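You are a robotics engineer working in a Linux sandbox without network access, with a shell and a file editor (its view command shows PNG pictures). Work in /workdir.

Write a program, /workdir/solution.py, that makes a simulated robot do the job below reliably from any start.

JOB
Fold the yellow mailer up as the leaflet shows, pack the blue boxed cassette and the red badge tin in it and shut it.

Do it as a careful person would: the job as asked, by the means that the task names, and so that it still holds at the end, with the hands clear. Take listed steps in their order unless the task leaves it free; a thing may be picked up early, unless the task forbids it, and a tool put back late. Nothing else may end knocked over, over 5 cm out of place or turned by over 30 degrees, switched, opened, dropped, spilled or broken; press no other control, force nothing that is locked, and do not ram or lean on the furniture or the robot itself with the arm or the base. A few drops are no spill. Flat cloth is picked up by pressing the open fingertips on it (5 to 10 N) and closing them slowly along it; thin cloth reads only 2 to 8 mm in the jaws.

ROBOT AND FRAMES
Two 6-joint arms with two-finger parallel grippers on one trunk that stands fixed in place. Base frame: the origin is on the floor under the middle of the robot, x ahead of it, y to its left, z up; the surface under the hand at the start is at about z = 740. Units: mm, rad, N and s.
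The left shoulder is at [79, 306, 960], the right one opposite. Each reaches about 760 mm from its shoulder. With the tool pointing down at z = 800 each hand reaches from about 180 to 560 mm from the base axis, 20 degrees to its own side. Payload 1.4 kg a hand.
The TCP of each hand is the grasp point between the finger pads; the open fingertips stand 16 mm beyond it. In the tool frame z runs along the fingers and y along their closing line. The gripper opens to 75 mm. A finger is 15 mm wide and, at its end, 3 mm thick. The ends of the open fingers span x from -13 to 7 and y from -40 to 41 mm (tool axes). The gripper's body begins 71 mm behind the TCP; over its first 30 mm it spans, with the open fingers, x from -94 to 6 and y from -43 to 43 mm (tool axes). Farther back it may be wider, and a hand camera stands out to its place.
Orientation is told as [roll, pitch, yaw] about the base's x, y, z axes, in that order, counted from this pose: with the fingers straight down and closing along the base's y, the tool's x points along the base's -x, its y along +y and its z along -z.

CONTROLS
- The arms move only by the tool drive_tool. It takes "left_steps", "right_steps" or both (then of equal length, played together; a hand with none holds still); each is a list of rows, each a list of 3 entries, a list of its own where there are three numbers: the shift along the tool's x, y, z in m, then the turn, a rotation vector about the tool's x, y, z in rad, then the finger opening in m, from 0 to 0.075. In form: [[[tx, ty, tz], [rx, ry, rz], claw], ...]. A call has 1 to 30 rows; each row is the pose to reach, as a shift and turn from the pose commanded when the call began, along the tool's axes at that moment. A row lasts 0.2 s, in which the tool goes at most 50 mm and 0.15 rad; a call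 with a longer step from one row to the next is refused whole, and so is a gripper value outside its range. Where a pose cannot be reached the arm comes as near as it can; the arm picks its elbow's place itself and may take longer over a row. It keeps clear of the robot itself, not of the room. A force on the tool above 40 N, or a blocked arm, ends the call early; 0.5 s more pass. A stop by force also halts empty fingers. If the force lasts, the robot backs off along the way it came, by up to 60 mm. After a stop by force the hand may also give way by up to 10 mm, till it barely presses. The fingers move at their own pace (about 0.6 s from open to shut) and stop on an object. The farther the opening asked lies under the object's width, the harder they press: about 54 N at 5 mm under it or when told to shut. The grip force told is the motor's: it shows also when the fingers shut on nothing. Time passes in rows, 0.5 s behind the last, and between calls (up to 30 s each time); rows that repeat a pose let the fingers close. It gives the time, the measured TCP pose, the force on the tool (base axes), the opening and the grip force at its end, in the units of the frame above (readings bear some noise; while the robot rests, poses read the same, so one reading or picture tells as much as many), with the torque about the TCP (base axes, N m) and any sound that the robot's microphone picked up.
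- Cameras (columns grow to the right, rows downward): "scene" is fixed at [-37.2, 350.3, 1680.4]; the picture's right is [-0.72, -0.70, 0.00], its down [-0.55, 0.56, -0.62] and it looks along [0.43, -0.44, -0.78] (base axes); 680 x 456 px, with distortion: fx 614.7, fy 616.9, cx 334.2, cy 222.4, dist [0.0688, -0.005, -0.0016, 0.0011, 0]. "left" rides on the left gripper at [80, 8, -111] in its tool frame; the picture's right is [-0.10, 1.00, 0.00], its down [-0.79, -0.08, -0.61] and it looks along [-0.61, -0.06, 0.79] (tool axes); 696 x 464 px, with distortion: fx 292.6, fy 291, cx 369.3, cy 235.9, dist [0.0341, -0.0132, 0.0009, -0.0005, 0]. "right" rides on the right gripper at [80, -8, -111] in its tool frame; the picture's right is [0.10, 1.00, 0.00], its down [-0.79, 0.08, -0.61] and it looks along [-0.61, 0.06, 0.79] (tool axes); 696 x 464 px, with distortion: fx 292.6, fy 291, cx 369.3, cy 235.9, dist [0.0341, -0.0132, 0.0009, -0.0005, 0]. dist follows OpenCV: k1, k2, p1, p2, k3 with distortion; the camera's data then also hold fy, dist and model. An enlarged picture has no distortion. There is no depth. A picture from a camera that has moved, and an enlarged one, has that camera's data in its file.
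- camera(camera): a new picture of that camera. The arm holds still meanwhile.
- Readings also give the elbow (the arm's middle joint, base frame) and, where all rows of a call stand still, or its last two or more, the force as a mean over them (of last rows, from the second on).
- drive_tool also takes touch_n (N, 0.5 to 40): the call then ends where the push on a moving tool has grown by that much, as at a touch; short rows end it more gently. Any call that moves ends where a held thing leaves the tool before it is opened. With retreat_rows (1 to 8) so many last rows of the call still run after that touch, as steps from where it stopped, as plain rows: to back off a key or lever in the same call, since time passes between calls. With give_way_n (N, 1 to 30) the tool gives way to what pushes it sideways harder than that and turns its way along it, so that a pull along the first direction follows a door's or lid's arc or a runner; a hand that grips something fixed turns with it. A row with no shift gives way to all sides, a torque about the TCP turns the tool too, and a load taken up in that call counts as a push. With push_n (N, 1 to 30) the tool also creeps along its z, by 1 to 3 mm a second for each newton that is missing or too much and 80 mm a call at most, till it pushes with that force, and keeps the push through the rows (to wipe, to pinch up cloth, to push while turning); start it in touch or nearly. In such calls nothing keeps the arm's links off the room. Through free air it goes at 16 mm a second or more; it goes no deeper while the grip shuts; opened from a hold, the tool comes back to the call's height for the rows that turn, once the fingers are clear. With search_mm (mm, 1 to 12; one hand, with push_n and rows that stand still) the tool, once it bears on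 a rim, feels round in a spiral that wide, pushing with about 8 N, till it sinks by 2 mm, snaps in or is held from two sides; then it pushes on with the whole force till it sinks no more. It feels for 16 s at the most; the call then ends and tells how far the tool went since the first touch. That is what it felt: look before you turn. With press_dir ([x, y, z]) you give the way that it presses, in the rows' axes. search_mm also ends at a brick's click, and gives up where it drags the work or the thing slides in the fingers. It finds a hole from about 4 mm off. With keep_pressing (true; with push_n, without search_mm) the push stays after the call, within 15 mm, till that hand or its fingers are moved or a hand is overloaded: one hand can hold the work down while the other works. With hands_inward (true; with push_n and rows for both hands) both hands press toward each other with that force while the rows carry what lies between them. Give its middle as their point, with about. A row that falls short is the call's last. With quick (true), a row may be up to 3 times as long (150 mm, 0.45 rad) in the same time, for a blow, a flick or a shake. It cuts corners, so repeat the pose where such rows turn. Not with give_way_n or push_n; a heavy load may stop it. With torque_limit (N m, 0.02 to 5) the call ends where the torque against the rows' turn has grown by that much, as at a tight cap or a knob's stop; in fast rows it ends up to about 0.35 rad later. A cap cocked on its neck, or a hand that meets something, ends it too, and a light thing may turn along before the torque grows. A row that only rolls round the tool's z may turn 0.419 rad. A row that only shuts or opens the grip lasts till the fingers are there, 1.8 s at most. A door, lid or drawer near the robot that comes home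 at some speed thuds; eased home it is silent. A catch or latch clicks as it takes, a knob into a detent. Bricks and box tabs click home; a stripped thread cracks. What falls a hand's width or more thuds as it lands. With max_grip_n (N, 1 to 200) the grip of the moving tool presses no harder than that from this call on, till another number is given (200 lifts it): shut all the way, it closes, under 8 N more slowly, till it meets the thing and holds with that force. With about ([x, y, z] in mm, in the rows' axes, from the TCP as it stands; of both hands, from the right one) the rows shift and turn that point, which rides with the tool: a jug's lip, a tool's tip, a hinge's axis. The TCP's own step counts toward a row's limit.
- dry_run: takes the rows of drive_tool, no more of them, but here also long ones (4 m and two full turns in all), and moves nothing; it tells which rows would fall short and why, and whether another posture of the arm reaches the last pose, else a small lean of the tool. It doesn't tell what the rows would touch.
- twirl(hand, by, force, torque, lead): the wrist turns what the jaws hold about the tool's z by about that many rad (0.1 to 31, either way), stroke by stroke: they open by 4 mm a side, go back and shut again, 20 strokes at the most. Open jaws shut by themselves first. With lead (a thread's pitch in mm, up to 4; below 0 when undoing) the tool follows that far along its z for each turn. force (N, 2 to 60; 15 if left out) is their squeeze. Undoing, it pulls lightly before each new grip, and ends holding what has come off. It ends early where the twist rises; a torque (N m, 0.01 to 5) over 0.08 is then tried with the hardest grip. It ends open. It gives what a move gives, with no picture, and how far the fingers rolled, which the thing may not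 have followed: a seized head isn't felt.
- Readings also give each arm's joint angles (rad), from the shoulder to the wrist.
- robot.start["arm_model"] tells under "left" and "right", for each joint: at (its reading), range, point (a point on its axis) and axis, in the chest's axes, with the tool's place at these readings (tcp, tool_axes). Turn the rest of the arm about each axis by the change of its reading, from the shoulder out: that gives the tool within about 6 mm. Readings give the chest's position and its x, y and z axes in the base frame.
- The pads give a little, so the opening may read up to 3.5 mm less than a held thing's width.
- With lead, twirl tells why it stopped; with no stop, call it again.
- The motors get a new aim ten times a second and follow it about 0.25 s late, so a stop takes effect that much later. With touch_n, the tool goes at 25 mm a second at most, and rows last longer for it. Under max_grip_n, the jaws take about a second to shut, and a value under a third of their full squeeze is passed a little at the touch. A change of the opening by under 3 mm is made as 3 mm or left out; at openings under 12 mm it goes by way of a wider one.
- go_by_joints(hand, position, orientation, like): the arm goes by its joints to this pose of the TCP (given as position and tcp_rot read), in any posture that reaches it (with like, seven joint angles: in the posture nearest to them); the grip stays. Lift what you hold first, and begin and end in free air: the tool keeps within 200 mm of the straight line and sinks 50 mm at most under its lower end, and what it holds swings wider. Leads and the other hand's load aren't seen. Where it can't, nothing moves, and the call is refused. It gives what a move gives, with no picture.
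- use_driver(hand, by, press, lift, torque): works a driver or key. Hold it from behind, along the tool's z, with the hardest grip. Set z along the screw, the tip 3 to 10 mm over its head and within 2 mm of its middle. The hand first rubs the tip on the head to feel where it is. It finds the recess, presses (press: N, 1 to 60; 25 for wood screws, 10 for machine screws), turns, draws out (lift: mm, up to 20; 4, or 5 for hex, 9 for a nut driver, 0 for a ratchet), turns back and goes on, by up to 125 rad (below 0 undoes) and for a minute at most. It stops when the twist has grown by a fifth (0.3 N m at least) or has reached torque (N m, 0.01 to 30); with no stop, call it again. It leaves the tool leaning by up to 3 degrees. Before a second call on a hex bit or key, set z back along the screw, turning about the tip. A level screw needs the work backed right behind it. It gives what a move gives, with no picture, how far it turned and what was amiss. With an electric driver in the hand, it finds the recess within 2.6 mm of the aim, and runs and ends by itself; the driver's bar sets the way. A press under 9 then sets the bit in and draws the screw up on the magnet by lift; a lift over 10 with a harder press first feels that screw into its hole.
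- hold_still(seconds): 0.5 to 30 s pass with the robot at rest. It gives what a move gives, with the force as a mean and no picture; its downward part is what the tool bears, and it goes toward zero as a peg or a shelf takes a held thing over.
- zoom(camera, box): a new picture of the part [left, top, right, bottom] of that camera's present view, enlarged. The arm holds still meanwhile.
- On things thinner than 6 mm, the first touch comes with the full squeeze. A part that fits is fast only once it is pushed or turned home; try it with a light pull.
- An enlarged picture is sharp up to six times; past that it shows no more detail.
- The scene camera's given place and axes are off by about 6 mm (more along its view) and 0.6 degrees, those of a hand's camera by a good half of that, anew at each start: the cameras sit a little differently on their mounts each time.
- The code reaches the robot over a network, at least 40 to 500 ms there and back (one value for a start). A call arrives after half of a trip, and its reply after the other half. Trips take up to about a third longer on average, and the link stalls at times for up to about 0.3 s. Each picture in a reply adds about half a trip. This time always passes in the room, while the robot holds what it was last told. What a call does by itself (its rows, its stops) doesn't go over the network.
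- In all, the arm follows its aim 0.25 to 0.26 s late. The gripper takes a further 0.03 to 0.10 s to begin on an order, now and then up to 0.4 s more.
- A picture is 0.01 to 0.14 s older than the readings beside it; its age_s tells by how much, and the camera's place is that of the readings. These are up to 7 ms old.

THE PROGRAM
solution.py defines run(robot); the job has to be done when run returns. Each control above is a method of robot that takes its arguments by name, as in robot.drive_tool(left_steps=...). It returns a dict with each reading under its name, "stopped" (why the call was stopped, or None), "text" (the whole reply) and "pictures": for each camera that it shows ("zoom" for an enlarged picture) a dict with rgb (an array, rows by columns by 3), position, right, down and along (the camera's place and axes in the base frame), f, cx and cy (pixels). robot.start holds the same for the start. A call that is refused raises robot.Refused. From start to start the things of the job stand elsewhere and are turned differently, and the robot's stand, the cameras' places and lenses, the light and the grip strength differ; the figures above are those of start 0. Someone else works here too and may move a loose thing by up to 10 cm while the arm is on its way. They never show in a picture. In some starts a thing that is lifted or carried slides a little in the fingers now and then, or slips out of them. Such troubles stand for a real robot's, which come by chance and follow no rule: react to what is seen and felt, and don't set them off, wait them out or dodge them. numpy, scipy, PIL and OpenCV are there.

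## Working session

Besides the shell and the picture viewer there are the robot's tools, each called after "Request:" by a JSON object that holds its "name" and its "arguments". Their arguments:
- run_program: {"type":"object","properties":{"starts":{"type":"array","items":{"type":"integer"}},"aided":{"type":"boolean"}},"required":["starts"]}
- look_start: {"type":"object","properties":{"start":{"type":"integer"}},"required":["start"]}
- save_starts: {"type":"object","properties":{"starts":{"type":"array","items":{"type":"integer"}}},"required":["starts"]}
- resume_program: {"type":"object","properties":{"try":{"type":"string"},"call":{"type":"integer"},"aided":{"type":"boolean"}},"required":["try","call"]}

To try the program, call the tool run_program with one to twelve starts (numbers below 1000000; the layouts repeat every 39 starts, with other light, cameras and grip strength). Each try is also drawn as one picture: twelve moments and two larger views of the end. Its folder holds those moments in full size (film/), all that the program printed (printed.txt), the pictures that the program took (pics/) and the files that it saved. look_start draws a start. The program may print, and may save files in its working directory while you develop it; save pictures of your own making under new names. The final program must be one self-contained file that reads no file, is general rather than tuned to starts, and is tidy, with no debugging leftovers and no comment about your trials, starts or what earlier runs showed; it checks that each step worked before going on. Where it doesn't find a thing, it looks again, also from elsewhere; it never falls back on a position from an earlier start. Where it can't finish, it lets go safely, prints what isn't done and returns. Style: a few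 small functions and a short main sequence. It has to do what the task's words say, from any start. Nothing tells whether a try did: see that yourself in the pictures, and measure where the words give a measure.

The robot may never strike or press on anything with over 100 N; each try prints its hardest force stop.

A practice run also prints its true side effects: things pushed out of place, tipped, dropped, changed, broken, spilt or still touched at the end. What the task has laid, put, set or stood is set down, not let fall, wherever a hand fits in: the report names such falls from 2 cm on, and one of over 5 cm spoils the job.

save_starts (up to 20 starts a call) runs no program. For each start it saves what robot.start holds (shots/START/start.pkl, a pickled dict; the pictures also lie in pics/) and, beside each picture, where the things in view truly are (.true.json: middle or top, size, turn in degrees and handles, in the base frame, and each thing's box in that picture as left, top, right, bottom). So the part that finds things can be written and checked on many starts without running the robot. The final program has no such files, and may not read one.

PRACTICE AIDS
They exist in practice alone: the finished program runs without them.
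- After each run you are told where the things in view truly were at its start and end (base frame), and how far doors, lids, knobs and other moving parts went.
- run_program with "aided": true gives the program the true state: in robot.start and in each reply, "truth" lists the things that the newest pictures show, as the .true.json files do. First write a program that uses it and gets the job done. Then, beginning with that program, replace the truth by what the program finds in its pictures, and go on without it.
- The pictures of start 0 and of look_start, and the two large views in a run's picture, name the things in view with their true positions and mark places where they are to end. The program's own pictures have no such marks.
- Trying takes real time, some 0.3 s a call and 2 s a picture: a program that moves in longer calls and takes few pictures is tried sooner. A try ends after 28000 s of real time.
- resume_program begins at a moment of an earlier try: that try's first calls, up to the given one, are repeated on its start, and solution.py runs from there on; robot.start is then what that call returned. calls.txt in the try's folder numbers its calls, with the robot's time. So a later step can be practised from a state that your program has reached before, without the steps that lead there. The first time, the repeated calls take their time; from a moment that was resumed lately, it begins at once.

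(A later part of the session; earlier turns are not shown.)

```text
truly, parts that move: yellow mailer left wall top turns from 90 (shut) to 0 (open) degrees: 0 at the start, -0.4 to 98.5 on the way, 92.4 at the end; yellow mailer left inner wall turns from 90 (shut) to 0 (open) degrees: 0 at the start, 0 to 104.8 on the way, 86.9 at the end; yellow mailer left outer wall turns from 90 (shut) to 0 (open) degrees: -0 at the start, -0.1 to 90.7 on the way, 89.6 at the end; yellow mailer left front ear turns from 90 (shut) to 0 (open) degrees: -0 at the start, -26.5 to 167.8 on the way, 89.5 at the end; yellow mailer front wall turns from 90 (shut) to 0 (open) degrees: 0 at the start, 0 to 145.9 on the way, 89.2 at the end; yellow mailer left back ear turns from 90 (shut) to 0 (open) degrees: 0 at the start, -51.9 to 155.2 on the way, 89.5 at the end; yellow mailer right front ear turns from 90 (shut) to 0 (open) degrees: -0 at the start, -26.5 to 165.1 on the way, 89.7 at the end; yellow mailer back wall turns from 90 (shut) to 0 (open) degrees: -0 at the start, -0 to 153 on the way, 91.2 at the end

start 35: the program ran to its end; ended at 1399 s after 630 calls; force stops 1, the hardest at 40 N; side effects: none; picture: runs/076_start35/film.png
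truly, at the start (base frame, mm): yellow mailer middle [385.0, -88.0, 741.0], turned -107.0 degrees; blue boxed cassette middle [408.0, 231.0, 783.0], turned -90.0 degrees; yellow mailer inside top [389.0, -90.0, 743.0], turned -107.0 degrees; red badge tin middle [409.0, -434.0, 749.0], turned 180.0 degrees; cassette stand middle [408.0, 231.0, 750.0], turned -90.0 degrees; order slip middle [520.0, 680.0, 880.0], its own corners [[415.0, 754.0, 880.0], [415.0, 606.0, 880.0], [625.0, 606.0, 880.0], [625.0, 754.0, 880.0]], 99% lying open; yellow mailer right inner wall middle [332.0, -262.0, 741.0], turned to 0.0 degrees (shut 90.0, open 0.0); yellow mailer right wall top middle [341.0, -230.0, 741.0], turned to 0.0 degrees (shut 90.0, open 0.0); yellow mailer left inner wall middle [438.0, 85.0, 741.0], turned to 0.0 degrees (shut 90.0, open 0.0); yellow mailer left front ear middle [336.0, 35.0, 741.0], turned to -0.0 degrees (shut 90.0, open 0.0); yellow mailer left wall top middle [428.0, 53.0, 741.0], turned to 0.0 degrees (shut 90.0, open 0.0); yellow mailer right outer wall middle [351.0, -197.0, 741.0], turned to -0.0 degrees (shut 90.0, open 0.0)
truly, at the end (base frame, mm): yellow mailer right wall top middle [362.0, -94.0, 803.0], turned to 88.6 degrees (shut 90.0, open 0.0); yellow mailer left wall top middle [375.0, 66.0, 802.0], turned to 92.4 degrees (shut 90.0, open 0.0); yellow mailer right outer wall middle [362.0, -97.0, 772.0], turned to 89.6 degrees (shut 90.0, open 0.0); yellow mailer left outer wall middle [375.0, 69.0, 772.0], turned to 89.6 degrees (shut 90.0, open 0.0); yellow mailer right inner wall middle [362.0, -90.0, 773.0], turned to 90.7 degrees (shut 90.0, open 0.0); yellow mailer right lid wing middle [364.0, -83.0, 778.0], turned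 to 95.9 degrees (shut 90.0, open 0.0); yellow mailer left inner wall middle [374.0, 62.0, 772.0], turned to 86.9 degrees (shut 90.0, open 0.0); yellow mailer left lid wing middle [375.0, 55.0, 778.0], turned to 97.7 degrees (shut 90.0, open 0.0); cassette stand middle [412.0, 231.0, 750.0], turned -90.0 degrees; yellow mailer lid middle [369.0, -14.0, 800.0], turned to 91.4 degrees (shut 90.0, open 0.0); yellow mailer front wall middle [314.0, -10.0, 772.0], turned to 89.3 degrees (shut 90.0, open 0.0); yellow mailer tuck flap middle [317.0, -10.0, 771.0], turned to 88.1 degrees (shut 90.0, open 0.0); yellow mailer back wall middle [422.0, -18.0, 772.0], turned to 91.1 degrees (shut 90.0, open 0.0)
truly, parts that move: yellow mailer right inner wall turns from 90 (shut) to 0 (open) degrees: 0 at the start, 0 to 102.6 on the way, 90.7 at the end; yellow mailer right wall top turns from 90 (shut) to 0 (open) degrees: 0 at the start, -1.6 to 98.4 on the way, 88.6 at the end; yellow mailer left inner wall turns from 90 (shut) to 0 (open) degrees: 0 at the start, -0.1 to 108.3 on the way, 86.9 at the end; yellow mailer left front ear turns from 90 (shut) to 0 (open) degrees: -0 at the start, -27.9 to 157.6 on the way, 89.5 at the end; yellow mailer left wall top turns from 90 (shut) to 0 (open) degrees: 0 at the start, -1.1 to 98.5 on the way, 92.4 at the end; yellow mailer right outer wall turns from 90 (shut) to 0 (open) degrees: -0 at the start, -0.2 to 91.1 on the way, 89.6 at the end; yellow mailer left outer wall turns from 90 (shut) to 0 (open) degrees: -0 at the start, -0.1 to 90.7 on the way, 89.6 at the end; yellow mailer right back ear turns from 90 (shut) to 0 (open) degrees: 0 at the start, -52.3 to 155.2 on the way, 89.5 at the end

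start 36: the program ran to its end; ended at 1259 s after 657 calls; force stops 0; side effects: none; picture: runs/076_start36/film.png
truly, at the start (base frame, mm): yellow mailer middle [381.0, -47.0, 741.0], turned -151.0 degrees; blue boxed cassette middle [342.0, 178.0, 783.0], turned -88.0 degrees; yellow mailer inside top [383.0, -50.0, 743.0], turned -151.0 degrees; red badge tin middle [320.0, -380.0, 749.0], turned 170.0 degrees; yellow mailer right back ear middle [332.0, -170.0, 741.0], turned to 0.0 degrees (shut 90.0, open 0.0); yellow mailer right lid wing middle [381.0, -239.0, 741.0], turned to 0.0 degrees (shut 90.0, open 0.0); order slip middle [470.0, 680.0, 880.0], its own corners [[365.0, 754.0, 880.0], [365.0, 606.0, 880.0], [575.0, 606.0, 880.0], [575.0, 754.0, 880.0]], 99% lying open; yellow mailer right wall top middle [252.0, -119.0, 741.0], turned to 0.0 degrees (shut 90.0, open 0.0); yellow mailer right outer wall middle [282.0, -103.0, 741.0], turned to -0.0 degrees (shut 90.0, open 0.0); yellow mailer right inner wall middle [224.0, -135.0, 741.0], turned to 0.0 degrees (shut 90.0, open 0.0); yellow mailer lid middle [463.0, -193.0, 741.0], turned to -0.0 degrees (shut 90.0, open 0.0); yellow mailer back wall middle [423.0, -120.0, 741.0], turned to -0.0 degrees (shut 90.0, open 0.0); yellow mailer tuck flap middle [502.0, -262.0, 741.0], turned to -0.0 degrees (shut 90.0, open 0.0); yellow mailer right front ear middle [250.0, -25.0, 741.0], turned to -0.0 degrees (shut 90.0, open 0.0); yellow mailer left lid wing middle [546.0, -147.0, 741.0], turned to 0.0 degrees (shut 90.0, open 0.0); yellow mailer left back ear middle [512.0, -68.0, 741.0], turned to 0.0 degrees (shut 90.0, open 0.0)
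truly, at the end (base frame, mm): yellow mailer middle [374.0, 0.0, 741.0], turned -91.0 degrees; yellow mailer right wall top middle [372.0, -80.0, 803.0], turned to 89.4 degrees (shut 90.0, open 0.0); yellow mailer left wall top middle [376.0, 80.0, 802.0], turned to 92.5 degrees (shut 90.0, open 0.0); cassette stand middle [346.0, 178.0, 750.0], turned -88.0 degrees; yellow mailer right outer wall middle [372.0, -84.0, 772.0], turned to 89.5 degrees (shut 90.0, open 0.0); yellow mailer left outer wall middle [376.0, 83.0, 772.0], turned to 89.6 degrees (shut 90.0, open 0.0); yellow mailer right inner wall middle [372.0, -76.0, 773.0], turned to 90.0 degrees (shut 90.0, open 0.0); yellow mailer right lid wing middle [374.0, -69.0, 778.0], turned to 98.1 degrees (shut 90.0, open 0.0); yellow mailer left inner wall middle [375.0, 76.0, 772.0], turned to 86.8 degrees (shut 90.0, open 0.0); yellow mailer left lid wing middle [376.0, 69.0, 778.0], turned to 97.9 degrees (shut 90.0, open 0.0); yellow mailer lid middle [374.0, 0.0, 800.0], turned to 91.5 degrees (shut 90.0, open 0.0); yellow mailer front wall middle [320.0, 1.0, 772.0], turned to 89.3 degrees (shut 90.0, open 0.0); yellow mailer tuck flap middle [323.0, 1.0, 771.0], turned to 88.1 degrees (shut 90.0, open 0.0); yellow mailer back wall middle [427.0, -1.0, 772.0], turned to 91.1 degrees (shut 90.0, open 0.0); mailer leaflet middle [739.0, -168.0, 873.0], turned -102.0 degrees
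truly, parts that move: yellow mailer right back ear turns from 90 (shut) to 0 (open) degrees: 0 at the start, -49 to 150.6 on the way, 89.5 at the end; yellow mailer right lid wing turns from 90 (shut) to 0 (open) degrees: 0 at the start, -0.1 to 164.3 on the way, 98.1 at the end; yellow mailer right wall top turns from 90 (shut) to 0 (open) degrees: 0 at the start, -0.3 to 98.4 on the way, 89.4 at the end; yellow mailer right outer wall turns from 90 (shut) to 0 (open) degrees: -0 at the start, -0.1 to 90.8 on the way, 89.5 at the end; yellow mailer right inner wall turns from 90 (shut) to 0 (open) degrees: 0 at the start, -0.3 to 105.2 on the way, 90 at the end; yellow mailer lid turns from 90 (shut) to 0 (open) degrees: -0 at the start, -53.8 to 91.5 on the way, 91.5 at the end; yellow mailer back wall turns from 90 (shut) to 0 (open) degrees: -0 at the start, -0.3 to 152.7 on the way, 91.1 at the end; yellow mailer tuck flap turns from 90 (shut) to 0 (open) degrees: -0 at the start, -0 to 116 on the way, 88.1 at the end

start 37: the program ran to its end; ended at 1400 s after 599 calls; force stops 0; side effects: none; picture: runs/076_start37/film.png
truly, at the start (base frame, mm): yellow mailer middle [484.0, 30.0, 741.0], turned -121.0 degrees; blue boxed cassette middle [524.0, 368.0, 783.0], turned -92.0 degrees; yellow mailer inside top [487.0, 28.0, 743.0], turned -121.0 degrees; red badge tin middle [461.0, -248.0, 749.0], turned -167.0 degrees; yellow mailer left front ear middle [466.0, 162.0, 741.0], turned to -0.0 degrees (shut 90.0, open 0.0); yellow mailer front wall middle [412.0, 73.0, 741.0], turned to 0.0 degrees (shut 90.0, open 0.0); yellow mailer left outer wall middle [542.0, 128.0, 741.0], turned to -0.0 degrees (shut 90.0, open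 0.0); yellow mailer right front ear middle [359.0, -16.0, 741.0], turned to -0.0 degrees (shut 90.0, open 0.0); yellow mailer left wall top middle [560.0, 157.0, 741.0], turned to 0.0 degrees (shut 90.0, open 0.0); yellow mailer left inner wall middle [577.0, 186.0, 741.0], turned to 0.0 degrees (shut 90.0, open 0.0); cassette stand middle [524.0, 368.0, 750.0], turned -92.0 degrees; yellow mailer right outer wall middle [425.0, -68.0, 741.0], turned to -0.0 degrees (shut 90.0, open 0.0); yellow mailer left back ear middle [608.0, 77.0, 741.0], turned to 0.0 degrees (shut 90.0, open 0.0); yellow mailer back wall middle [557.0, -13.0, 741.0], turned to -0.0 degrees (shut 90.0, open 0.0); yellow mailer right wall top middle [408.0, -97.0, 741.0], turned to 0.0 degrees (shut 90.0, open 0.0); yellow mailer right inner wall middle [391.0, -125.0, 741.0], turned to 0.0 degrees (shut 90.0, open 0.0)
truly, at the end (base frame, mm): yellow mailer right wall top middle [396.0, -85.0, 803.0], turned to 87.1 degrees (shut 90.0, open 0.0); yellow mailer left wall top middle [398.0, 76.0, 803.0], turned to 80.9 degrees (shut 90.0, open 0.0); yellow mailer right outer wall middle [395.0, -88.0, 772.0], turned to 89.6 degrees (shut 90.0, open 0.0); yellow mailer left outer wall middle [398.0, 79.0, 772.0], turned to 89.6 degrees (shut 90.0, open 0.0); yellow mailer right inner wall middle [396.0, -81.0, 773.0], turned to 92.2 degrees (shut 90.0, open 0.0); yellow mailer right lid wing middle [397.0, -74.0, 778.0], turned to 97.2 degrees (shut 90.0, open 0.0); yellow mailer left inner wall middle [398.0, 72.0, 774.0], turned to 98.4 degrees (shut 90.0, open 0.0); yellow mailer left lid wing middle [399.0, 64.0, 778.0], turned to 97.8 degrees (shut 90.0, open 0.0); yellow mailer lid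 middle [397.0, -5.0, 800.0], turned to 91.4 degrees (shut 90.0, open 0.0); yellow mailer front wall middle [343.0, -4.0, 772.0], turned to 89.3 degrees (shut 90.0, open 0.0); yellow mailer tuck flap middle [346.0, -4.0, 771.0], turned to 88.1 degrees (shut 90.0, open 0.0); yellow mailer back wall middle [450.0, -6.0, 772.0], turned to 91.1 degrees (shut 90.0, open 0.0); cassette stand middle [527.0, 368.0, 750.0], turned -92.0 degrees
truly, parts that move: yellow mailer left front ear turns from 90 (shut) to 0 (open) degrees: -0 at the start, -27.9 to 155.3 on the way, 89.5 at the end; yellow mailer front wall turns from 90 (shut) to 0 (open) degrees: 0 at the start, 0 to 146.9 on the way, 89.3 at the end; yellow mailer left outer wall turns from 90 (shut) to 0 (open) degrees: -0 at the start, -0.1 to 90.7 on the way, 89.6 at the end; yellow mailer right front ear turns from 90 (shut) to 0 (open) degrees: -0 at the start, -27.9 to 166 on the way, 89.7 at the end; yellow mailer left wall top turns from 90 (shut) to 0 (open) degrees: 0 at the start, -0.9 to 99.6 on the way, 80.9 at the end; yellow mailer left inner wall turns from 90 (shut) to 0 (open) degrees: 0 at the start, 0 to 107.7 on the way, 98.4 at the end; yellow mailer right outer wall turns from 90 (shut) to 0 (open) degrees: -0 at the start, -0.1 to 91 on the way, 89.6 at the end; yellow mailer left back ear turns from 90 (shut) to 0 (open) degrees: 0 at the start, -39.5 to 157.8 on the way, 89.5 at the end

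start 38: the program ran to its end; ended at 559 s after 365 calls; force stops 0; side effects: none; picture: runs/076_start38/film.png
truly, at the start (base frame, mm): yellow mailer middle [422.0, -80.0, 741.0], turned -135.0 degrees; blue boxed cassette middle [437.0, 193.0, 783.0], turned -90.0 degrees; yellow mailer inside top [425.0, -83.0, 743.0], turned -135.0 degrees; red badge tin middle [362.0, -369.0, 749.0], turned 168.0 degrees; yellow mailer right back ear middle [407.0, -212.0, 741.0], turned to 0.0 degrees (shut 90.0, open 0.0); yellow mailer right wall top middle [317.0, -184.0, 741.0], turned to 0.0 degrees (shut 90.0, open 0.0); yellow mailer right outer wall middle [341.0, -160.0, 741.0], turned to -0.0 degrees (shut 90.0, open 0.0); yellow mailer right inner wall middle [293.0, -207.0, 741.0], turned to 0.0 degrees (shut 90.0, open 0.0); yellow mailer right lid wing middle [473.0, -266.0, 741.0], turned to 0.0 degrees (shut 90.0, open 0.0); yellow mailer right front ear middle [290.0, -94.0, 741.0], turned to -0.0 degrees (shut 90.0, open 0.0); yellow mailer back wall middle [482.0, -140.0, 741.0], turned to -0.0 degrees (shut 90.0, open 0.0); yellow mailer lid middle [540.0, -199.0, 741.0], turned to -0.0 degrees (shut 90.0, open 0.0); yellow mailer front wall middle [363.0, -20.0, 741.0], turned to 0.0 degrees (shut 90.0, open 0.0); yellow mailer tuck flap middle [596.0, -255.0, 741.0], turned to -0.0 degrees (shut 90.0, open 0.0); yellow mailer left back ear middle [554.0, -66.0, 741.0], turned to 0.0 degrees (shut 90.0, open 0.0); cassette stand middle [437.0, 193.0, 750.0], turned -90.0 degrees
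truly, at the end (base frame, mm): yellow mailer middle [360.0, -146.0, 742.0], turned 177.0 degrees; blue boxed cassette middle [437.0, 193.0, 783.0], turned -90.0 degrees; yellow mailer inside top [360.0, -150.0, 743.0], turned 177.0 degrees; red badge tin middle [345.0, -329.0, 749.0], turned 162.0 degrees; yellow mailer tuck flap middle [356.0, -219.0, 917.0], turned to 71.5 degrees (shut 90.0, open 0.0); yellow mailer lid middle [356.0, -227.0, 852.0], turned to -5.0 degrees (shut 90.0, open 0.0); yellow mailer right lid wing middle [261.0, -221.0, 852.0], turned to 1.2 degrees (shut 90.0, open 0.0); yellow mailer left lid wing middle [450.0, -232.0, 852.0], turned to 0.1 degrees (shut 90.0, open 0.0); yellow mailer back wall middle [357.0, -206.0, 772.0], turned to 78.6 degrees (shut 90.0, open 0.0); yellow mailer right back ear middle [254.0, -206.0, 769.0], turned to -14.0 degrees (shut 90.0, open 0.0); yellow mailer left back ear middle [459.0, -217.0, 769.0], turned to -14.0 degrees (shut 90.0, open 0.0); yellow mailer front wall middle [364.0, -66.0, 757.0], turned to 31.2 degrees (shut 90.0, open 0.0); yellow mailer right outer wall middle [246.0, -140.0, 742.0], turned to -0.0 degrees (shut 90.0, open 0.0); yellow mailer left outer wall middle [474.0, -152.0, 742.0], turned to 0.1 degrees (shut 90.0, open 0.0); cassette stand middle [437.0, 193.0, 750.0], turned -90.0 degrees; yellow mailer right front ear middle [261.0, -61.0, 757.0], turned to 0.0 degrees (shut 90.0, open 0.0)
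truly, parts that move: yellow mailer right back ear turns from 90 (shut) to 0 (open) degrees: 0 at the start, -29.5 to 1.4 on the way, -14 at the end; yellow mailer right wall top turns from 90 (shut) to 0 (open) degrees: 0 at the start, -1.5 to 5.5 on the way, -0.1 at the end; yellow mailer right outer wall turns from 90 (shut) to 0 (open) degrees: -0 at the start, -0.1 to 0.5 on the way, -0 at the end; yellow mailer right inner wall turns from 90 (shut) to 0 (open) degrees: 0 at the start, 0 to 21.6 on the way, 19.9 at the end; yellow mailer right lid wing turns from 90 (shut) to 0 (open) degrees: 0 at the start, -0.1 to 1.3 on the way, 1.2 at the end; yellow mailer right front ear turns from 90 (shut) to 0 (open) degrees: -0 at the start, -0 to -0 on the way, 0 at the end; yellow mailer back wall turns from 90 (shut) to 0 (open) degrees: -0 at the start, -0 to 148 on the way, 78.6 at the end; yellow mailer lid turns from 90 (shut) to 0 (open) degrees: -0 at the start, -48.7 to 41 on the way, -5 at the end
Stopped: the mailer is not to be seen. Not done: raising the back wall, raising the front wall, turning the mailer, turning in the left ears, turning in the right ears, rolling the right wall, rolling the left wall, moving the box, packing the cassette, packing the tin, moving the box to the middle, bending the left wing, bending the right wing, shutting the lid

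start 137: the program ran to its end; ended at 1482 s after 776 calls; force stops 1, the hardest at 44 N; side effects: none; picture: runs/076_start137/film.png
truly, at the start (base frame, mm): yellow mailer middle [469.0, -95.0, 741.0], turned -80.0 degrees; blue boxed cassette middle [525.0, 244.0, 783.0], turned -90.0 degrees; yellow mailer inside top [473.0, -95.0, 743.0], turned -80.0 degrees; red badge tin middle [519.0, -387.0, 749.0], turned 164.0 degrees; cassette stand middle [525.0, 244.0, 750.0], turned -90.0 degrees; yellow mailer left inner wall middle [437.0, 83.0, 741.0], turned to 0.0 degrees (shut 90.0, open 0.0); yellow mailer right front ear middle [406.0, -212.0, 741.0], turned to -0.0 degrees (shut 90.0, open 0.0); yellow mailer right inner wall middle [501.0, -274.0, 741.0], turned to 0.0 degrees (shut 90.0, open 0.0)
truly, at the end (base frame, mm): yellow mailer left wall top middle [383.0, 75.0, 803.0], turned to 90.4 degrees (shut 90.0, open 0.0); yellow mailer right wall top middle [380.0, -85.0, 803.0], turned to 87.1 degrees (shut 90.0, open 0.0); yellow mailer left outer wall middle [383.0, 78.0, 772.0], turned to 89.6 degrees (shut 90.0, open 0.0); yellow mailer right outer wall middle [380.0, -89.0, 772.0], turned to 89.6 degrees (shut 90.0, open 0.0); yellow mailer left inner wall middle [383.0, 71.0, 772.0], turned to 88.9 degrees (shut 90.0, open 0.0); yellow mailer left lid wing middle [384.0, 64.0, 778.0], turned to 96.2 degrees (shut 90.0, open 0.0); yellow mailer right inner wall middle [380.0, -82.0, 773.0], turned to 92.2 degrees (shut 90.0, open 0.0); yellow mailer right lid wing middle [381.0, -75.0, 778.0], turned to 96.2 degrees (shut 90.0, open 0.0); yellow mailer lid middle [382.0, -5.0, 800.0], turned to 91.3 degrees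 (shut 90.0, open 0.0); yellow mailer front wall middle [327.0, -4.0, 772.0], turned to 89.2 degrees (shut 90.0, open 0.0); yellow mailer tuck flap middle [330.0, -4.0, 771.0], turned to 88.3 degrees (shut 90.0, open 0.0); yellow mailer back wall middle [435.0, -6.0, 772.0], turned to 91.2 degrees (shut 90.0, open 0.0); cassette stand middle [528.0, 244.0, 750.0], turned -90.0 degrees
truly, parts that move: yellow mailer left inner wall turns from 90 (shut) to 0 (open) degrees: 0 at the start, 0 to 109.7 on the way, 88.9 at the end; yellow mailer right front ear turns from 90 (shut) to 0 (open) degrees: -0 at the start, -27.9 to 159 on the way, 89.5 at the end; yellow mailer right inner wall turns from 90 (shut) to 0 (open) degrees: 0 at the start, 0 to 106.5 on the way, 92.2 at the end; yellow mailer left wall top turns from 90 (shut) to 0 (open) degrees: 0 at the start, -0.3 to 99.1 on the way, 90.4 at the end; yellow mailer left outer wall turns from 90 (shut) to 0 (open) degrees: -0 at the start, -0.1 to 90.7 on the way, 89.6 at the end; yellow mailer right outer wall turns from 90 (shut) to 0 (open) degrees: -0 at the start, -0.1 to 91 on the way, 89.6 at the end; yellow mailer right wall top turns from 90 (shut) to 0 (open) degrees: 0 at the start, -0.4 to 98.6 on the way, 87.1 at the end; yellow mailer left back ear turns from 90 (shut) to 0 (open) degrees: 0 at the start, -56.6 to 153.3 on the way, 89.5 at the end

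start 146: the program ran to its end; ended at 1199 s after 648 calls; force stops 0; side effects: none; picture: runs/076_start146/film.png
truly, at the start (base frame, mm): yellow mailer middle [422.0, 157.0, 741.0], turned -115.0 degrees; blue boxed cassette middle [425.0, 418.0, 783.0], turned -92.0 degrees; yellow mailer inside top [426.0, 156.0, 743.0], turned -115.0 degrees; red badge tin middle [388.0, -240.0, 749.0], turned 165.0 degrees; cassette stand middle [425.0, 418.0, 750.0], turned -92.0 degrees; yellow mailer left front ear middle [391.0, 287.0, 741.0], turned to -0.0 degrees (shut 90.0, open 0.0); yellow mailer right inner wall middle [345.0, -6.0, 741.0], turned to 0.0 degrees (shut 90.0, open 0.0); yellow mailer right wall top middle [359.0, 24.0, 741.0], turned to 0.0 degrees (shut 90.0, open 0.0); yellow mailer left wall top middle [485.0, 291.0, 741.0], turned to 0.0 degrees (shut 90.0, open 0.0); yellow mailer left inner wall middle [500.0, 321.0, 741.0], turned to 0.0 degrees (shut 90.0, open 0.0); yellow mailer left outer wall middle [471.0, 260.0, 741.0], turned to -0.0 degrees (shut 90.0, open 0.0); yellow mailer right outer wall middle [374.0, 54.0, 741.0], turned to -0.0 degrees (shut 90.0, open 0.0); yellow mailer right front ear middle [303.0, 99.0, 741.0], turned to -0.0 degrees (shut 90.0, open 0.0); yellow mailer front wall middle [346.0, 193.0, 741.0], turned to 0.0 degrees (shut 90.0, open 0.0); yellow mailer right back ear middle [453.0, 28.0, 741.0], turned to 0.0 degrees (shut 90.0, open 0.0); yellow mailer left back ear middle [542.0, 215.0, 741.0], turned to 0.0 degrees (shut 90.0, open 0.0)
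truly, at the end (base frame, mm): yellow mailer right wall top middle [397.0, -76.0, 803.0], turned to 87.1 degrees (shut 90.0, open 0.0); yellow mailer left wall top middle [393.0, 84.0, 803.0], turned to 85.5 degrees (shut 90.0, open 0.0); yellow mailer left outer wall middle [393.0, 88.0, 772.0], turned to 89.6 degrees (shut 90.0, open 0.0); yellow mailer right outer wall middle [397.0, -79.0, 772.0], turned to 89.6 degrees (shut 90.0, open 0.0); yellow mailer right inner wall middle [397.0, -72.0, 773.0], turned to 92.5 degrees (shut 90.0, open 0.0); yellow mailer left inner wall middle [393.0, 80.0, 773.0], turned to 93.8 degrees (shut 90.0, open 0.0); yellow mailer right lid wing middle [397.0, -65.0, 778.0], turned to 96.2 degrees (shut 90.0, open 0.0); yellow mailer left lid wing middle [394.0, 74.0, 778.0], turned to 96.1 degrees (shut 90.0, open 0.0); yellow mailer lid middle [395.0, 4.0, 800.0], turned to 91.3 degrees (shut 90.0, open 0.0); yellow mailer front wall middle [341.0, 3.0, 772.0], turned to 89.2 degrees (shut 90.0, open 0.0); yellow mailer tuck flap middle [344.0, 3.0, 771.0], turned to 88.3 degrees (shut 90.0, open 0.0); yellow mailer back wall middle [448.0, 5.0, 772.0], turned to 91.2 degrees (shut 90.0, open 0.0); cassette stand middle [430.0, 418.0, 750.0], turned -92.0 degrees; mailer leaflet middle [785.0, 110.0, 873.0], turned -82.0 degrees
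truly, parts that move: yellow mailer left front ear turns from 90 (shut) to 0 (open) degrees: -0 at the start, -27.5 to 157.9 on the way, 89.5 at the end; yellow mailer right inner wall turns from 90 (shut) to 0 (open) degrees: 0 at the start, 0 to 107.4 on the way, 92.5 at the end; yellow mailer right wall top turns from 90 (shut) to 0 (open) degrees: 0 at the start, -0.6 to 98.6 on the way, 87.1 at the end; yellow mailer left wall top turns from 90 (shut) to 0 (open) degrees: 0 at the start, -0.5 to 99 on the way, 85.5 at the end; yellow mailer left inner wall turns from 90 (shut) to 0 (open) degrees: 0 at the start, 0 to 104.3 on the way, 93.8 at the end; yellow mailer left outer wall turns from 90 (shut) to 0 (open) degrees: -0 at the start, -0.1 to 90.6 on the way, 89.6 at the end; yellow mailer right outer wall turns from 90 (shut) to 0 (open) degrees: -0 at the start, -0.1 to 90.7 on the way, 89.6 at the end; yellow mailer right front ear turns from 90 (shut) to 0 (open) degrees: -0 at the start, -27.5 to 158.5 on the way, 89.5 at the end

start 1003: the program ran to its end; ended at 1215 s after 684 calls; force stops 0; side effects: none; picture: runs/076_start1003/film.png
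truly, at the start (base frame, mm): yellow mailer middle [349.0, -12.0, 741.0], turned -26.0 degrees; blue boxed cassette middle [334.0, 305.0, 783.0], turned -89.0 degrees; yellow mailer inside top [351.0, -8.0, 743.0], turned -26.0 degrees; red badge tin middle [337.0, -291.0, 749.0], turned 164.0 degrees; yellow mailer front wall middle [312.0, -87.0, 741.0], turned to 0.0 degrees (shut 90.0, open 0.0); yellow mailer right front ear middle [405.0, -132.0, 741.0], turned to -0.0 degrees (shut 90.0, open 0.0); yellow mailer left front ear middle [219.0, -40.0, 741.0], turned to -0.0 degrees (shut 90.0, open 0.0); yellow mailer right outer wall middle [451.0, -62.0, 741.0], turned to -0.0 degrees (shut 90.0, open 0.0); yellow mailer left outer wall middle [247.0, 39.0, 741.0], turned to -0.0 degrees (shut 90.0, open 0.0); yellow mailer right wall top middle [482.0, -77.0, 741.0], turned to 0.0 degrees (shut 90.0, open 0.0); cassette stand middle [334.0, 305.0, 750.0], turned -89.0 degrees; yellow mailer left wall top middle [217.0, 54.0, 741.0], turned to -0.0 degrees (shut 90.0, open 0.0); yellow mailer back wall middle [387.0, 64.0, 741.0], turned to -0.0 degrees (shut 90.0, open 0.0); yellow mailer right inner wall middle [511.0, -92.0, 741.0], turned to 0.0 degrees (shut 90.0, open 0.0); yellow mailer right back ear middle [479.0, 17.0, 741.0], turned to 0.0 degrees (shut 90.0, open 0.0); yellow mailer left inner wall middle [187.0, 69.0, 741.0], turned to 0.0 degrees (shut 90.0, open 0.0)
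truly, at the end (base frame, mm): yellow mailer left wall top middle [386.0, 75.0, 803.0], turned to 86.1 degrees (shut 90.0, open 0.0); yellow mailer right wall top middle [380.0, -85.0, 803.0], turned to 89.4 degrees (shut 90.0, open 0.0); yellow mailer left outer wall middle [386.0, 79.0, 772.0], turned to 89.6 degrees (shut 90.0, open 0.0); yellow mailer right outer wall middle [380.0, -88.0, 772.0], turned to 89.5 degrees (shut 90.0, open 0.0); yellow mailer left inner wall middle [386.0, 72.0, 773.0], turned to 93.2 degrees (shut 90.0, open 0.0); yellow mailer left lid wing middle [387.0, 65.0, 778.0], turned to 95.9 degrees (shut 90.0, open 0.0); yellow mailer right inner wall middle [380.0, -81.0, 773.0], turned to 89.9 degrees (shut 90.0, open 0.0); yellow mailer right lid wing middle [381.0, -74.0, 778.0], turned to 95.7 degrees (shut 90.0, open 0.0); cassette stand middle [336.0, 305.0, 750.0], turned -89.0 degrees; yellow mailer lid middle [383.0, -5.0, 800.0], turned to 91.3 degrees (shut 90.0, open 0.0); yellow mailer front wall middle [329.0, -2.0, 772.0], turned to 89.2 degrees (shut 90.0, open 0.0); yellow mailer tuck flap middle [332.0, -3.0, 771.0], turned to 88.3 degrees (shut 90.0, open 0.0); yellow mailer back wall middle [436.0, -7.0, 772.0], turned to 91.2 degrees (shut 90.0, open 0.0); mailer leaflet middle [760.0, 45.0, 873.0], turned -92.0 degrees
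truly, parts that move: yellow mailer front wall turns from 90 (shut) to 0 (open) degrees: 0 at the start, 0 to 145.4 on the way, 89.2 at the end; yellow mailer right front ear turns from 90 (shut) to 0 (open) degrees: -0 at the start, -25 to 160.9 on the way, 89.6 at the end; yellow mailer left front ear turns from 90 (shut) to 0 (open) degrees: -0 at the start, -25 to 153.8 on the way, 89.5 at the end; yellow mailer right outer wall turns from 90 (shut) to 0 (open) degrees: -0 at the start, -0.2 to 90.7 on the way, 89.5 at the end; yellow mailer left outer wall turns from 90 (shut) to 0 (open) degrees: -0 at the start, -0.1 to 90.7 on the way, 89.6 at the end; yellow mailer right wall top turns from 90 (shut) to 0 (open) degrees: 0 at the start, -2 to 98.5 on the way, 89.4 at the end; yellow mailer left wall top turns from 90 (shut) to 0 (open) degrees: -0 at the start, -0.5 to 98.6 on the way, 86.1 at the end; yellow mailer back wall turns from 90 (shut) to 0 (open) degrees: -0 at the start, -0 to 152.7 on the way, 91.2 at the end

start 2024: the program ran to its end; ended at 1218 s after 611 calls; force stops 0; side effects: none; picture: runs/076_start2024/film.png
truly, at the start (base frame, mm): yellow mailer middle [385.0, -88.0, 741.0], turned -107.0 degrees; blue boxed cassette middle [408.0, 231.0, 783.0], turned -90.0 degrees; yellow mailer inside top [389.0, -90.0, 743.0], turned -107.0 degrees; red badge tin middle [409.0, -434.0, 749.0], turned 180.0 degrees; yellow mailer right wall top middle [341.0, -230.0, 741.0], turned to 0.0 degrees (shut 90.0, open 0.0); yellow mailer right inner wall middle [332.0, -262.0, 741.0], turned to 0.0 degrees (shut 90.0, open 0.0); yellow mailer left front ear middle [336.0, 35.0, 741.0], turned to -0.0 degrees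 (shut 90.0, open 0.0); yellow mailer right outer wall middle [351.0, -197.0, 741.0], turned to -0.0 degrees (shut 90.0, open 0.0); yellow mailer right back ear middle [434.0, -212.0, 741.0], turned to 0.0 degrees (shut 90.0, open 0.0); yellow mailer left wall top middle [428.0, 53.0, 741.0], turned to 0.0 degrees (shut 90.0, open 0.0); yellow mailer right front ear middle [275.0, -163.0, 741.0], turned to -0.0 degrees (shut 90.0, open 0.0); yellow mailer left outer wall middle [418.0, 21.0, 741.0], turned to -0.0 degrees (shut 90.0, open 0.0); yellow mailer left inner wall middle [438.0, 85.0, 741.0], turned to 0.0 degrees (shut 90.0, open 0.0); yellow mailer front wall middle [304.0, -64.0, 741.0], turned to 0.0 degrees (shut 90.0, open 0.0); cassette stand middle [408.0, 231.0, 750.0], turned -90.0 degrees; yellow mailer right lid wing middle [517.0, -228.0, 741.0], turned to 0.0 degrees (shut 90.0, open 0.0)
truly, at the end (base frame, mm): yellow mailer left wall top middle [383.0, 70.0, 802.0], turned to 92.5 degrees (shut 90.0, open 0.0); yellow mailer right wall top middle [375.0, -90.0, 802.0], turned to 91.2 degrees (shut 90.0, open 0.0); yellow mailer left outer wall middle [383.0, 74.0, 772.0], turned to 89.6 degrees (shut 90.0, open 0.0); yellow mailer right outer wall middle [375.0, -93.0, 772.0], turned to 89.5 degrees (shut 90.0, open 0.0); yellow mailer left inner wall middle [383.0, 67.0, 772.0], turned to 86.9 degrees (shut 90.0, open 0.0); yellow mailer left lid wing middle [383.0, 60.0, 778.0], turned to 96.1 degrees (shut 90.0, open 0.0); yellow mailer right inner wall middle [375.0, -86.0, 772.0], turned to 88.1 degrees (shut 90.0, open 0.0); yellow mailer right lid wing middle [376.0, -79.0, 778.0], turned to 96.2 degrees (shut 90.0, open 0.0);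 cassette stand middle [412.0, 231.0, 750.0], turned -90.0 degrees; yellow mailer lid middle [379.0, -10.0, 800.0], turned to 91.3 degrees (shut 90.0, open 0.0); yellow mailer front wall middle [324.0, -7.0, 772.0], turned to 89.2 degrees (shut 90.0, open 0.0); yellow mailer tuck flap middle [327.0, -7.0, 771.0], turned to 88.3 degrees (shut 90.0, open 0.0); yellow mailer back wall middle [432.0, -12.0, 772.0], turned to 91.2 degrees (shut 90.0, open 0.0)
truly, parts that move: yellow mailer right wall top turns from 90 (shut) to 0 (open) degrees: 0 at the start, -1.9 to 98.5 on the way, 91.2 at the end; yellow mailer right inner wall turns from 90 (shut) to 0 (open) degrees: 0 at the start, 0 to 104.9 on the way, 88.1 at the end; yellow mailer left front ear turns from 90 (shut) to 0 (open) degrees: -0 at the start, -24.1 to 160.2 on the way, 89.5 at the end; yellow mailer right outer wall turns from 90 (shut) to 0 (open) degrees: -0 at the start, -0.2 to 90.7 on the way, 89.5 at the end; yellow mailer right back ear turns from 90 (shut) to 0 (open) degrees: 0 at the start, -56.9 to 154.3 on the way, 89.5 at the end; yellow mailer left wall top turns from 90 (shut) to 0 (open) degrees: 0 at the start, -0.3 to 98.9 on the way, 92.5 at the end; yellow mailer right front ear turns from 90 (shut) to 0 (open) degrees: -0 at the start, -24.1 to 160.3 on the way, 89.5 at the end; yellow mailer left outer wall turns from 90 (shut) to 0 (open) degrees: -0 at the start, -0.1 to 90.7 on the way, 89.6 at the end

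start 31415: the program ran to its end; ended at 1243 s after 641 calls; force stops 0; side effects: none; picture: runs/076_start31415/film.png
truly, at the start (base frame, mm): yellow mailer middle [469.0, -95.0, 741.0], turned -80.0 degrees; blue boxed cassette middle [525.0, 244.0, 783.0], turned -90.0 degrees; yellow mailer inside top [473.0, -95.0, 743.0], turned -80.0 degrees; red badge tin middle [519.0, -387.0, 749.0], turned 164.0 degrees; cassette stand middle [525.0, 244.0, 750.0], turned -90.0 degrees; order slip middle [620.0, 730.0, 880.0], its own corners [[515.0, 804.0, 880.0], [515.0, 656.0, 880.0], [725.0, 656.0, 880.0], [725.0, 804.0, 880.0]], 99% lying open; yellow mailer right inner wall middle [501.0, -274.0, 741.0], turned to 0.0 degrees (shut 90.0, open 0.0); yellow mailer right front ear middle [406.0, -212.0, 741.0], turned to -0.0 degrees (shut 90.0, open 0.0); yellow mailer right wall top middle [495.0, -241.0, 741.0], turned to 0.0 degrees (shut 90.0, open 0.0); yellow mailer left inner wall middle [437.0, 83.0, 741.0], turned to 0.0 degrees (shut 90.0, open 0.0)
truly, at the end (base frame, mm): yellow mailer right wall top middle [379.0, -88.0, 803.0], turned to 88.3 degrees (shut 90.0, open 0.0); yellow mailer left wall top middle [386.0, 73.0, 803.0], turned to 87.6 degrees (shut 90.0, open 0.0); yellow mailer left outer wall middle [387.0, 76.0, 772.0], turned to 89.6 degrees (shut 90.0, open 0.0); yellow mailer right outer wall middle [379.0, -91.0, 772.0], turned to 89.5 degrees (shut 90.0, open 0.0); yellow mailer left inner wall middle [386.0, 69.0, 773.0], turned to 92.4 degrees (shut 90.0, open 0.0); yellow mailer right inner wall middle [379.0, -84.0, 773.0], turned to 91.0 degrees (shut 90.0, open 0.0); yellow mailer left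 lid wing middle [387.0, 62.0, 778.0], turned to 95.8 degrees (shut 90.0, open 0.0); yellow mailer right lid wing middle [380.0, -77.0, 778.0], turned to 95.3 degrees (shut 90.0, open 0.0); yellow mailer lid middle [383.0, -8.0, 800.0], turned to 91.3 degrees (shut 90.0, open 0.0); yellow mailer front wall middle [328.0, -5.0, 772.0], turned to 89.2 degrees (shut 90.0, open 0.0); yellow mailer tuck flap middle [331.0, -5.0, 771.0], turned to 88.3 degrees (shut 90.0, open 0.0); yellow mailer back wall middle [436.0, -10.0, 772.0], turned to 91.2 degrees (shut 90.0, open 0.0); cassette stand middle [530.0, 244.0, 750.0], turned -90.0 degrees
truly, parts that move: yellow mailer right inner wall turns from 90 (shut) to 0 (open) degrees: 0 at the start, 0 to 106.6 on the way, 91 at the end; yellow mailer right front ear turns from 90 (shut) to 0 (open) degrees: -0 at the start, -27.4 to 160.9 on the way, 89.5 at the end; yellow mailer right wall top turns from 90 (shut) to 0 (open) degrees: 0 at the start, -1.6 to 98.6 on the way, 88.3 at the end; yellow mailer left inner wall turns from 90 (shut) to 0 (open) degrees: 0 at the start, 0 to 107.3 on the way, 92.4 at the end; yellow mailer left wall top turns from 90 (shut) to 0 (open) degrees: 0 at the start, -0.5 to 98.9 on the way, 87.6 at the end; yellow mailer left outer wall turns from 90 (shut) to 0 (open) degrees: -0 at the start, -0.1 to 90.7 on the way, 89.6 at the end; yellow mailer right outer wall turns from 90 (shut) to 0 (open) degrees: -0 at the start, -0.1 to 90.7 on the way, 89.5 at the end; yellow mailer left back ear turns from 90 (shut) to 0 (open) degrees: 0 at the start, -60 to 152 on the way, 89.5 at the end
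```

View /workdir/runs/076_start38/film.png

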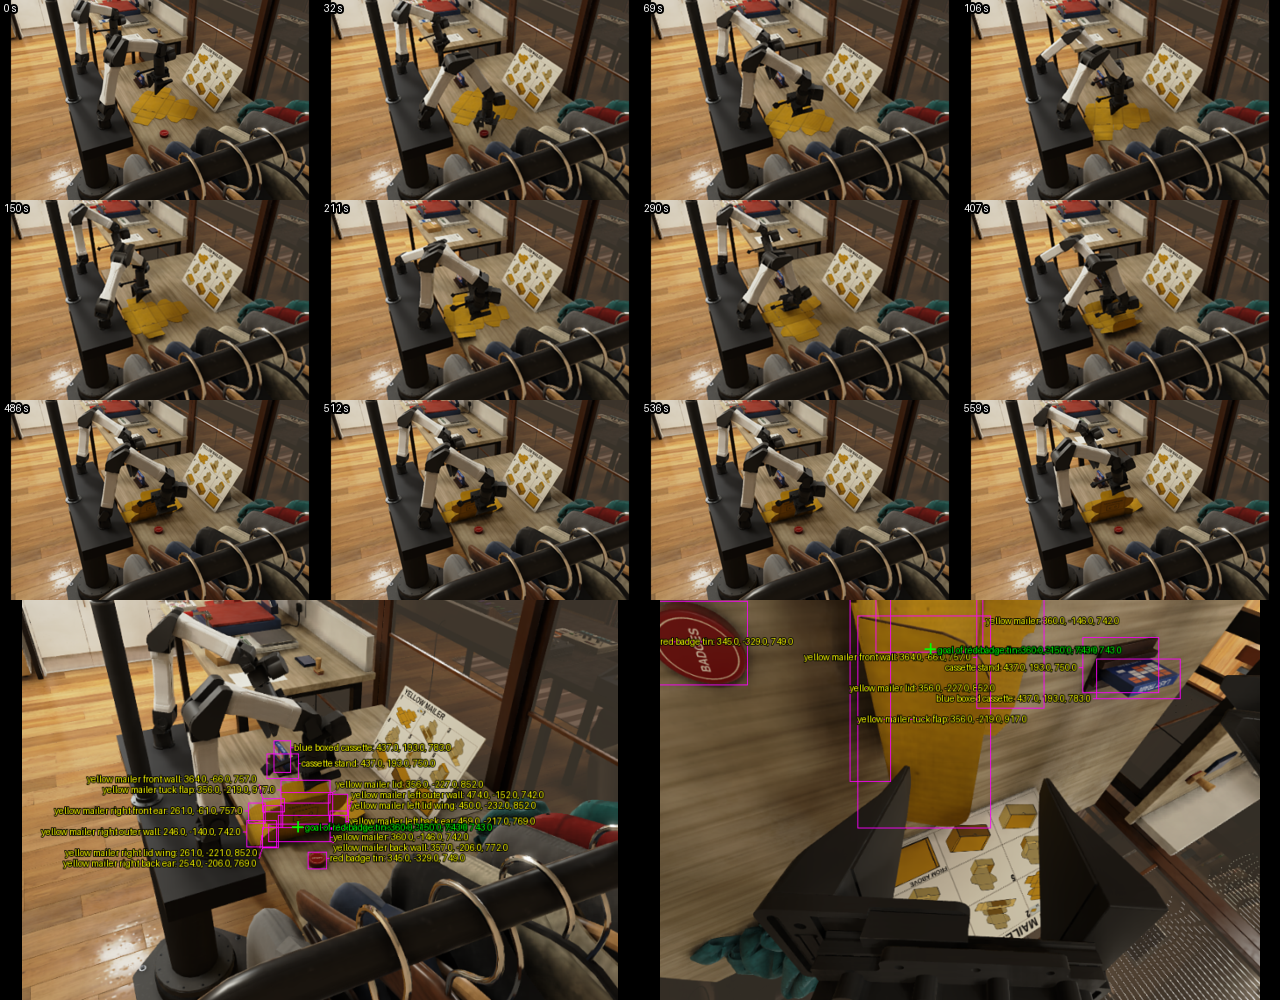

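```bash
cd /workdir && ls runs/076_start38 runs/076_start38/film; ls runs/076_start38/pics | grep png | tr '\n' ' '; echo; awk '{printf "%s:%s:%s ", $1, int($2), substr($4,1,2)}' runs/076_start38/calls.txt | cut -c1-4000
```

```text
runs/076_start38:
calls.txt
film
film.png
pics
printed.txt
solution.py

runs/076_start38/film:
00_0s.png
01_32s.png
02_69s.png
03_106s.png
04_150s.png
05_211s.png
06_290s.png
07_407s.png
08_486s.png
09_512s.png
10_536s.png
11_559s.png
000_left.png 000_right.png 000_scene.png 001_scene.png 002_left.png 003_right.png 006_left.png 007_right.png 009_left.png 010_right.png 013_left.png 014_right.png 017_left.png 021_right.png 024_right.png 028_right.png 032_right.png 044_right.png 046_left.png 047_right.png 053_right.png 062_right.png 071_left.png 076_left.png 092_left.png 107_left.png 114_left.png 120_right.png 133_right.png 136_right.png 149_right.png 156_right.png 171_right.png 186_right.png 201_right.png 207_right.png 222_right.png 234_right.png 240_right.png 251_right.png 254_right.png 265_right.png 268_right.png 280_right.png 283_right.png 295_right.png 302_right.png 317_left.png 318_right.png 325_right.png 346_left.png 347_right.png 348_scene.png 350_left.png 351_right.png 352_scene.png 354_left.png 355_right.png 356_scene.png 362_left.png 363_right.png 364_scene.png 366_left.png 367_right.png 368_scene.png 370_left.png 371_right.png 372_scene.png 378_left.png 379_right.png 380_scene.png 382_left.png 383_right.png 384_scene.png 386_left.png 387_right.png 388_scene.png 394_left.png 395_right.png 396_scene.png 398_left.png 399_right.png 400_scene.png 402_left.png 403_right.png 404_scene.png 
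1:0:ca 2:0:ca 3:0:ca 4:7:dr 5:7:ca 6:7:ca 7:10:dr 8:10:ca 9:11:ca 10:14:dr 11:14:ca 12:14:ca 13:17:dr 14:18:dr 15:18:ca 16:20:dr 17:21:dr 18:21:ca 19:22:dr 20:23:dr 21:23:ca 22:25:dr 23:26:dr 24:26:ca 25:28:dr 26:29:dr 27:30:dr 28:31:ca 29:32:dr 30:33:dr 31:37:dr 32:40:dr 33:42:dr 34:43:dr 35:44:dr 36:46:dr 37:46:ca 38:49:dr 39:49:ca 40:49:ca 41:50:dr 42:52:dr 43:54:dr 44:56:dr 45:57:ca 46:58:dr 47:60:dr 48:61:dr 49:62:dr 50:63:dr 51:64:dr 52:64:ca 53:66:dr 54:67:go 55:69:dr 56:70:dr 57:72:dr 58:74:dr 59:74:ca 60:76:dr 61:77:dr 62:78:dr 63:79:dr 64:79:ca 65:81:dr 66:82:dr 67:84:dr 68:86:dr 69:87:dr 70:88:dr 71:90:dr 72:91:dr 73:92:dr 74:93:dr 75:94:go 76:95:dr 77:96:ca 78:98:dr 79:99:dr 80:100:dr 81:103:dr 82:104:dr 83:106:dr 84:108:dr 85:109:dr 86:110:dr 87:111:go 88:112:dr 89:113:ca 90:114:dr 91:115:dr 92:116:dr 93:118:dr 94:119:dr 95:119:ca 96:120:dr 97:121:go 98:123:dr 99:125:dr 100:125:ca 101:127:dr 102:128:dr 103:129:dr 104:131:dr 105:134:dr 106:136:dr 107:139:dr 108:140:dr 109:142:dr 110:143:go 111:143:ca 112:145:dr 113:147:dr 114:147:ca 115:149:dr 116:150:dr 117:151:dr 118:154:dr 119:156:dr 120:159:dr 121:161:dr 122:163:dr 123:165:dr 124:165:go 125:166:ca 126:169:dr 127:172:dr 128:174:dr 129:175:dr 130:177:dr 131:177:ca 132:179:dr 133:181:dr 134:182:dr 135:184:dr 136:186:dr 137:187:dr 138:188:dr 139:189:dr 140:190:dr 141:192:dr 142:192:go 143:194:dr 144:194:ca 145:196:dr 146:198:dr 147:199:dr 148:200:dr 149:202:dr 150:203:dr 151:205:dr 152:206:dr 153:207:dr 154:208:dr 155:209:go 156:211:dr 157:211:ca 158:213:dr 159:214:dr 160:215:dr 161:218:dr 162:219:dr 163:221:dr 164:222:dr 165:223:dr 166:224:dr 167:225:dr 168:227:dr 169:227:go 170:229:dr 171:229:ca 172:231:dr 173:232:dr 174:233:dr 175:234:dr 176:234:ca 177:237:dr 178:238:dr 179:239:dr 180:241:dr 181:243:dr 182:245:dr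 183:246:dr 184:248:dr 185:249:dr 186:250:dr 187:252:dr 188:252:go 189:254:dr 190:254:ca 191:256:dr 192:258:dr 193:260:dr 194:262:dr 195:263:dr 196:264:dr 197:266:dr 198:267:dr 199:268:go 200:270:dr 201:270:ca 202:271:dr 203:272:go 204:275:dr 205:278:dr 206:278:ca 207:279:dr 208:280:dr 209:283:dr 210:285:dr 211:288:dr 212:290:dr 213:291:dr 214:293:dr 215:294:go 216:294:ca 217:296:dr 218:297:dr 219:297:ca 220:298:dr 221:299:dr 222:302:dr 223:304:dr 224:307:dr 225:310:dr 226:311:dr 227:313:dr 228:314:go 229:314:ca 230:315:dr 231:318:dr 232:318:ca 233:319:dr 234:321:dr 235:322:dr 236:324:dr 237:327:dr 238:329:dr 239:331:dr 240:333:dr 241:335:dr 242:336:go 243:336:ca 244:337:dr 245:339:dr 246:339:ca 247:340:dr 248:341:dr 249:342:dr 250:345:dr 251:347:dr 252:350:dr 253:353:dr 254:354:dr 255:356:dr 256:357:go 257:357:ca 258:359:dr 259:361:dr 260:362:dr 261:363:dr 262:366:dr 263:366:ca 264:368:dr 265:369:dr 266:370:dr 267:376:dr 268:380:dr 269:384:dr 270:386:dr 271:406:ho 272:409:dr 273:411:dr 274:411:go 275:413:dr 276:413:ca 277:414:ca 278:416:dr 279:418:dr 280:419:dr 281:420:dr 282:421:dr 283:423:dr 284:424:ca 285:426:dr 286:427:dr 287:428:dr 288:429:dr 289:430:dr 290:436:dr 291:440:dr 292:444:dr 293:446:dr 294:447:dr 295:448:dr 296:450:dr 297:452:dr 298:452:go 299:454:dr 300:456:dr 301:457:go 302:458:dr 303:459:ca 304:459:ca 305:460:ca 306:465:dr 307:465:ca 308:466:ca 309:467:ca 310:472:dr 311:473:ca 312:473:ca 313:474:ca 314:480:dr 315:481:go 316:482:dr 317:483:go 318:484:dr 319:485:ca 320:485:ca 321:486:ca 322:492:dr 323:492:ca 324:492:ca 325:493:ca 326:498:dr 327:498:ca 328:499:ca 329:500:ca 330:505:dr 331:506:go 332:508:dr 333:508:go 334:510:dr 335:510:ca 336:510:ca 337:511:ca 338:516:dr 339:517:ca 340:517:ca 341:518:ca 342:523:dr 343:523:ca 344:523:ca 345:525:ca 346:530:dr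 347:531:go 348:532:dr 349:533:go 350:534:dr 351:534:ca 352:535:ca 353:536:ca 354:541:dr 355:541:ca 356:542:ca 357:543:ca 358:548:dr 359:549:ca 360:549:ca 361:550:ca 362:555:dr 363:556:go 364:558:dr 365:558:go 
```

```bash
cd /workdir && cat > /tmp/mont.py <<'E'
import sys,cv2,numpy as np,glob
d=sys.argv[1]; names=sys.argv[2:]
ims=[]
for n in names:
    f=sorted(glob.glob(f'{d}/pics/{n}*.png'))[0]
    im=cv2.resize(cv2.imread(f),(400,267)); cv2.putText(im,f.split('/')[-1][:-4],(4,16),0,0.55,(0,255,0),2); ims.append(im)
while len(ims)%4: ims.append(ims[0]*0)
cv2.imwrite('/tmp/mont.png',np.vstack([np.hstack(ims[i:i+4]) for i in range(0,len(ims),4)]))
E
python3 /tmp/mont.py runs/076_start38 028 032 044 047 053 062 120 133 136 149 156 171 186 201 234 295
```

```text
(no output)
```

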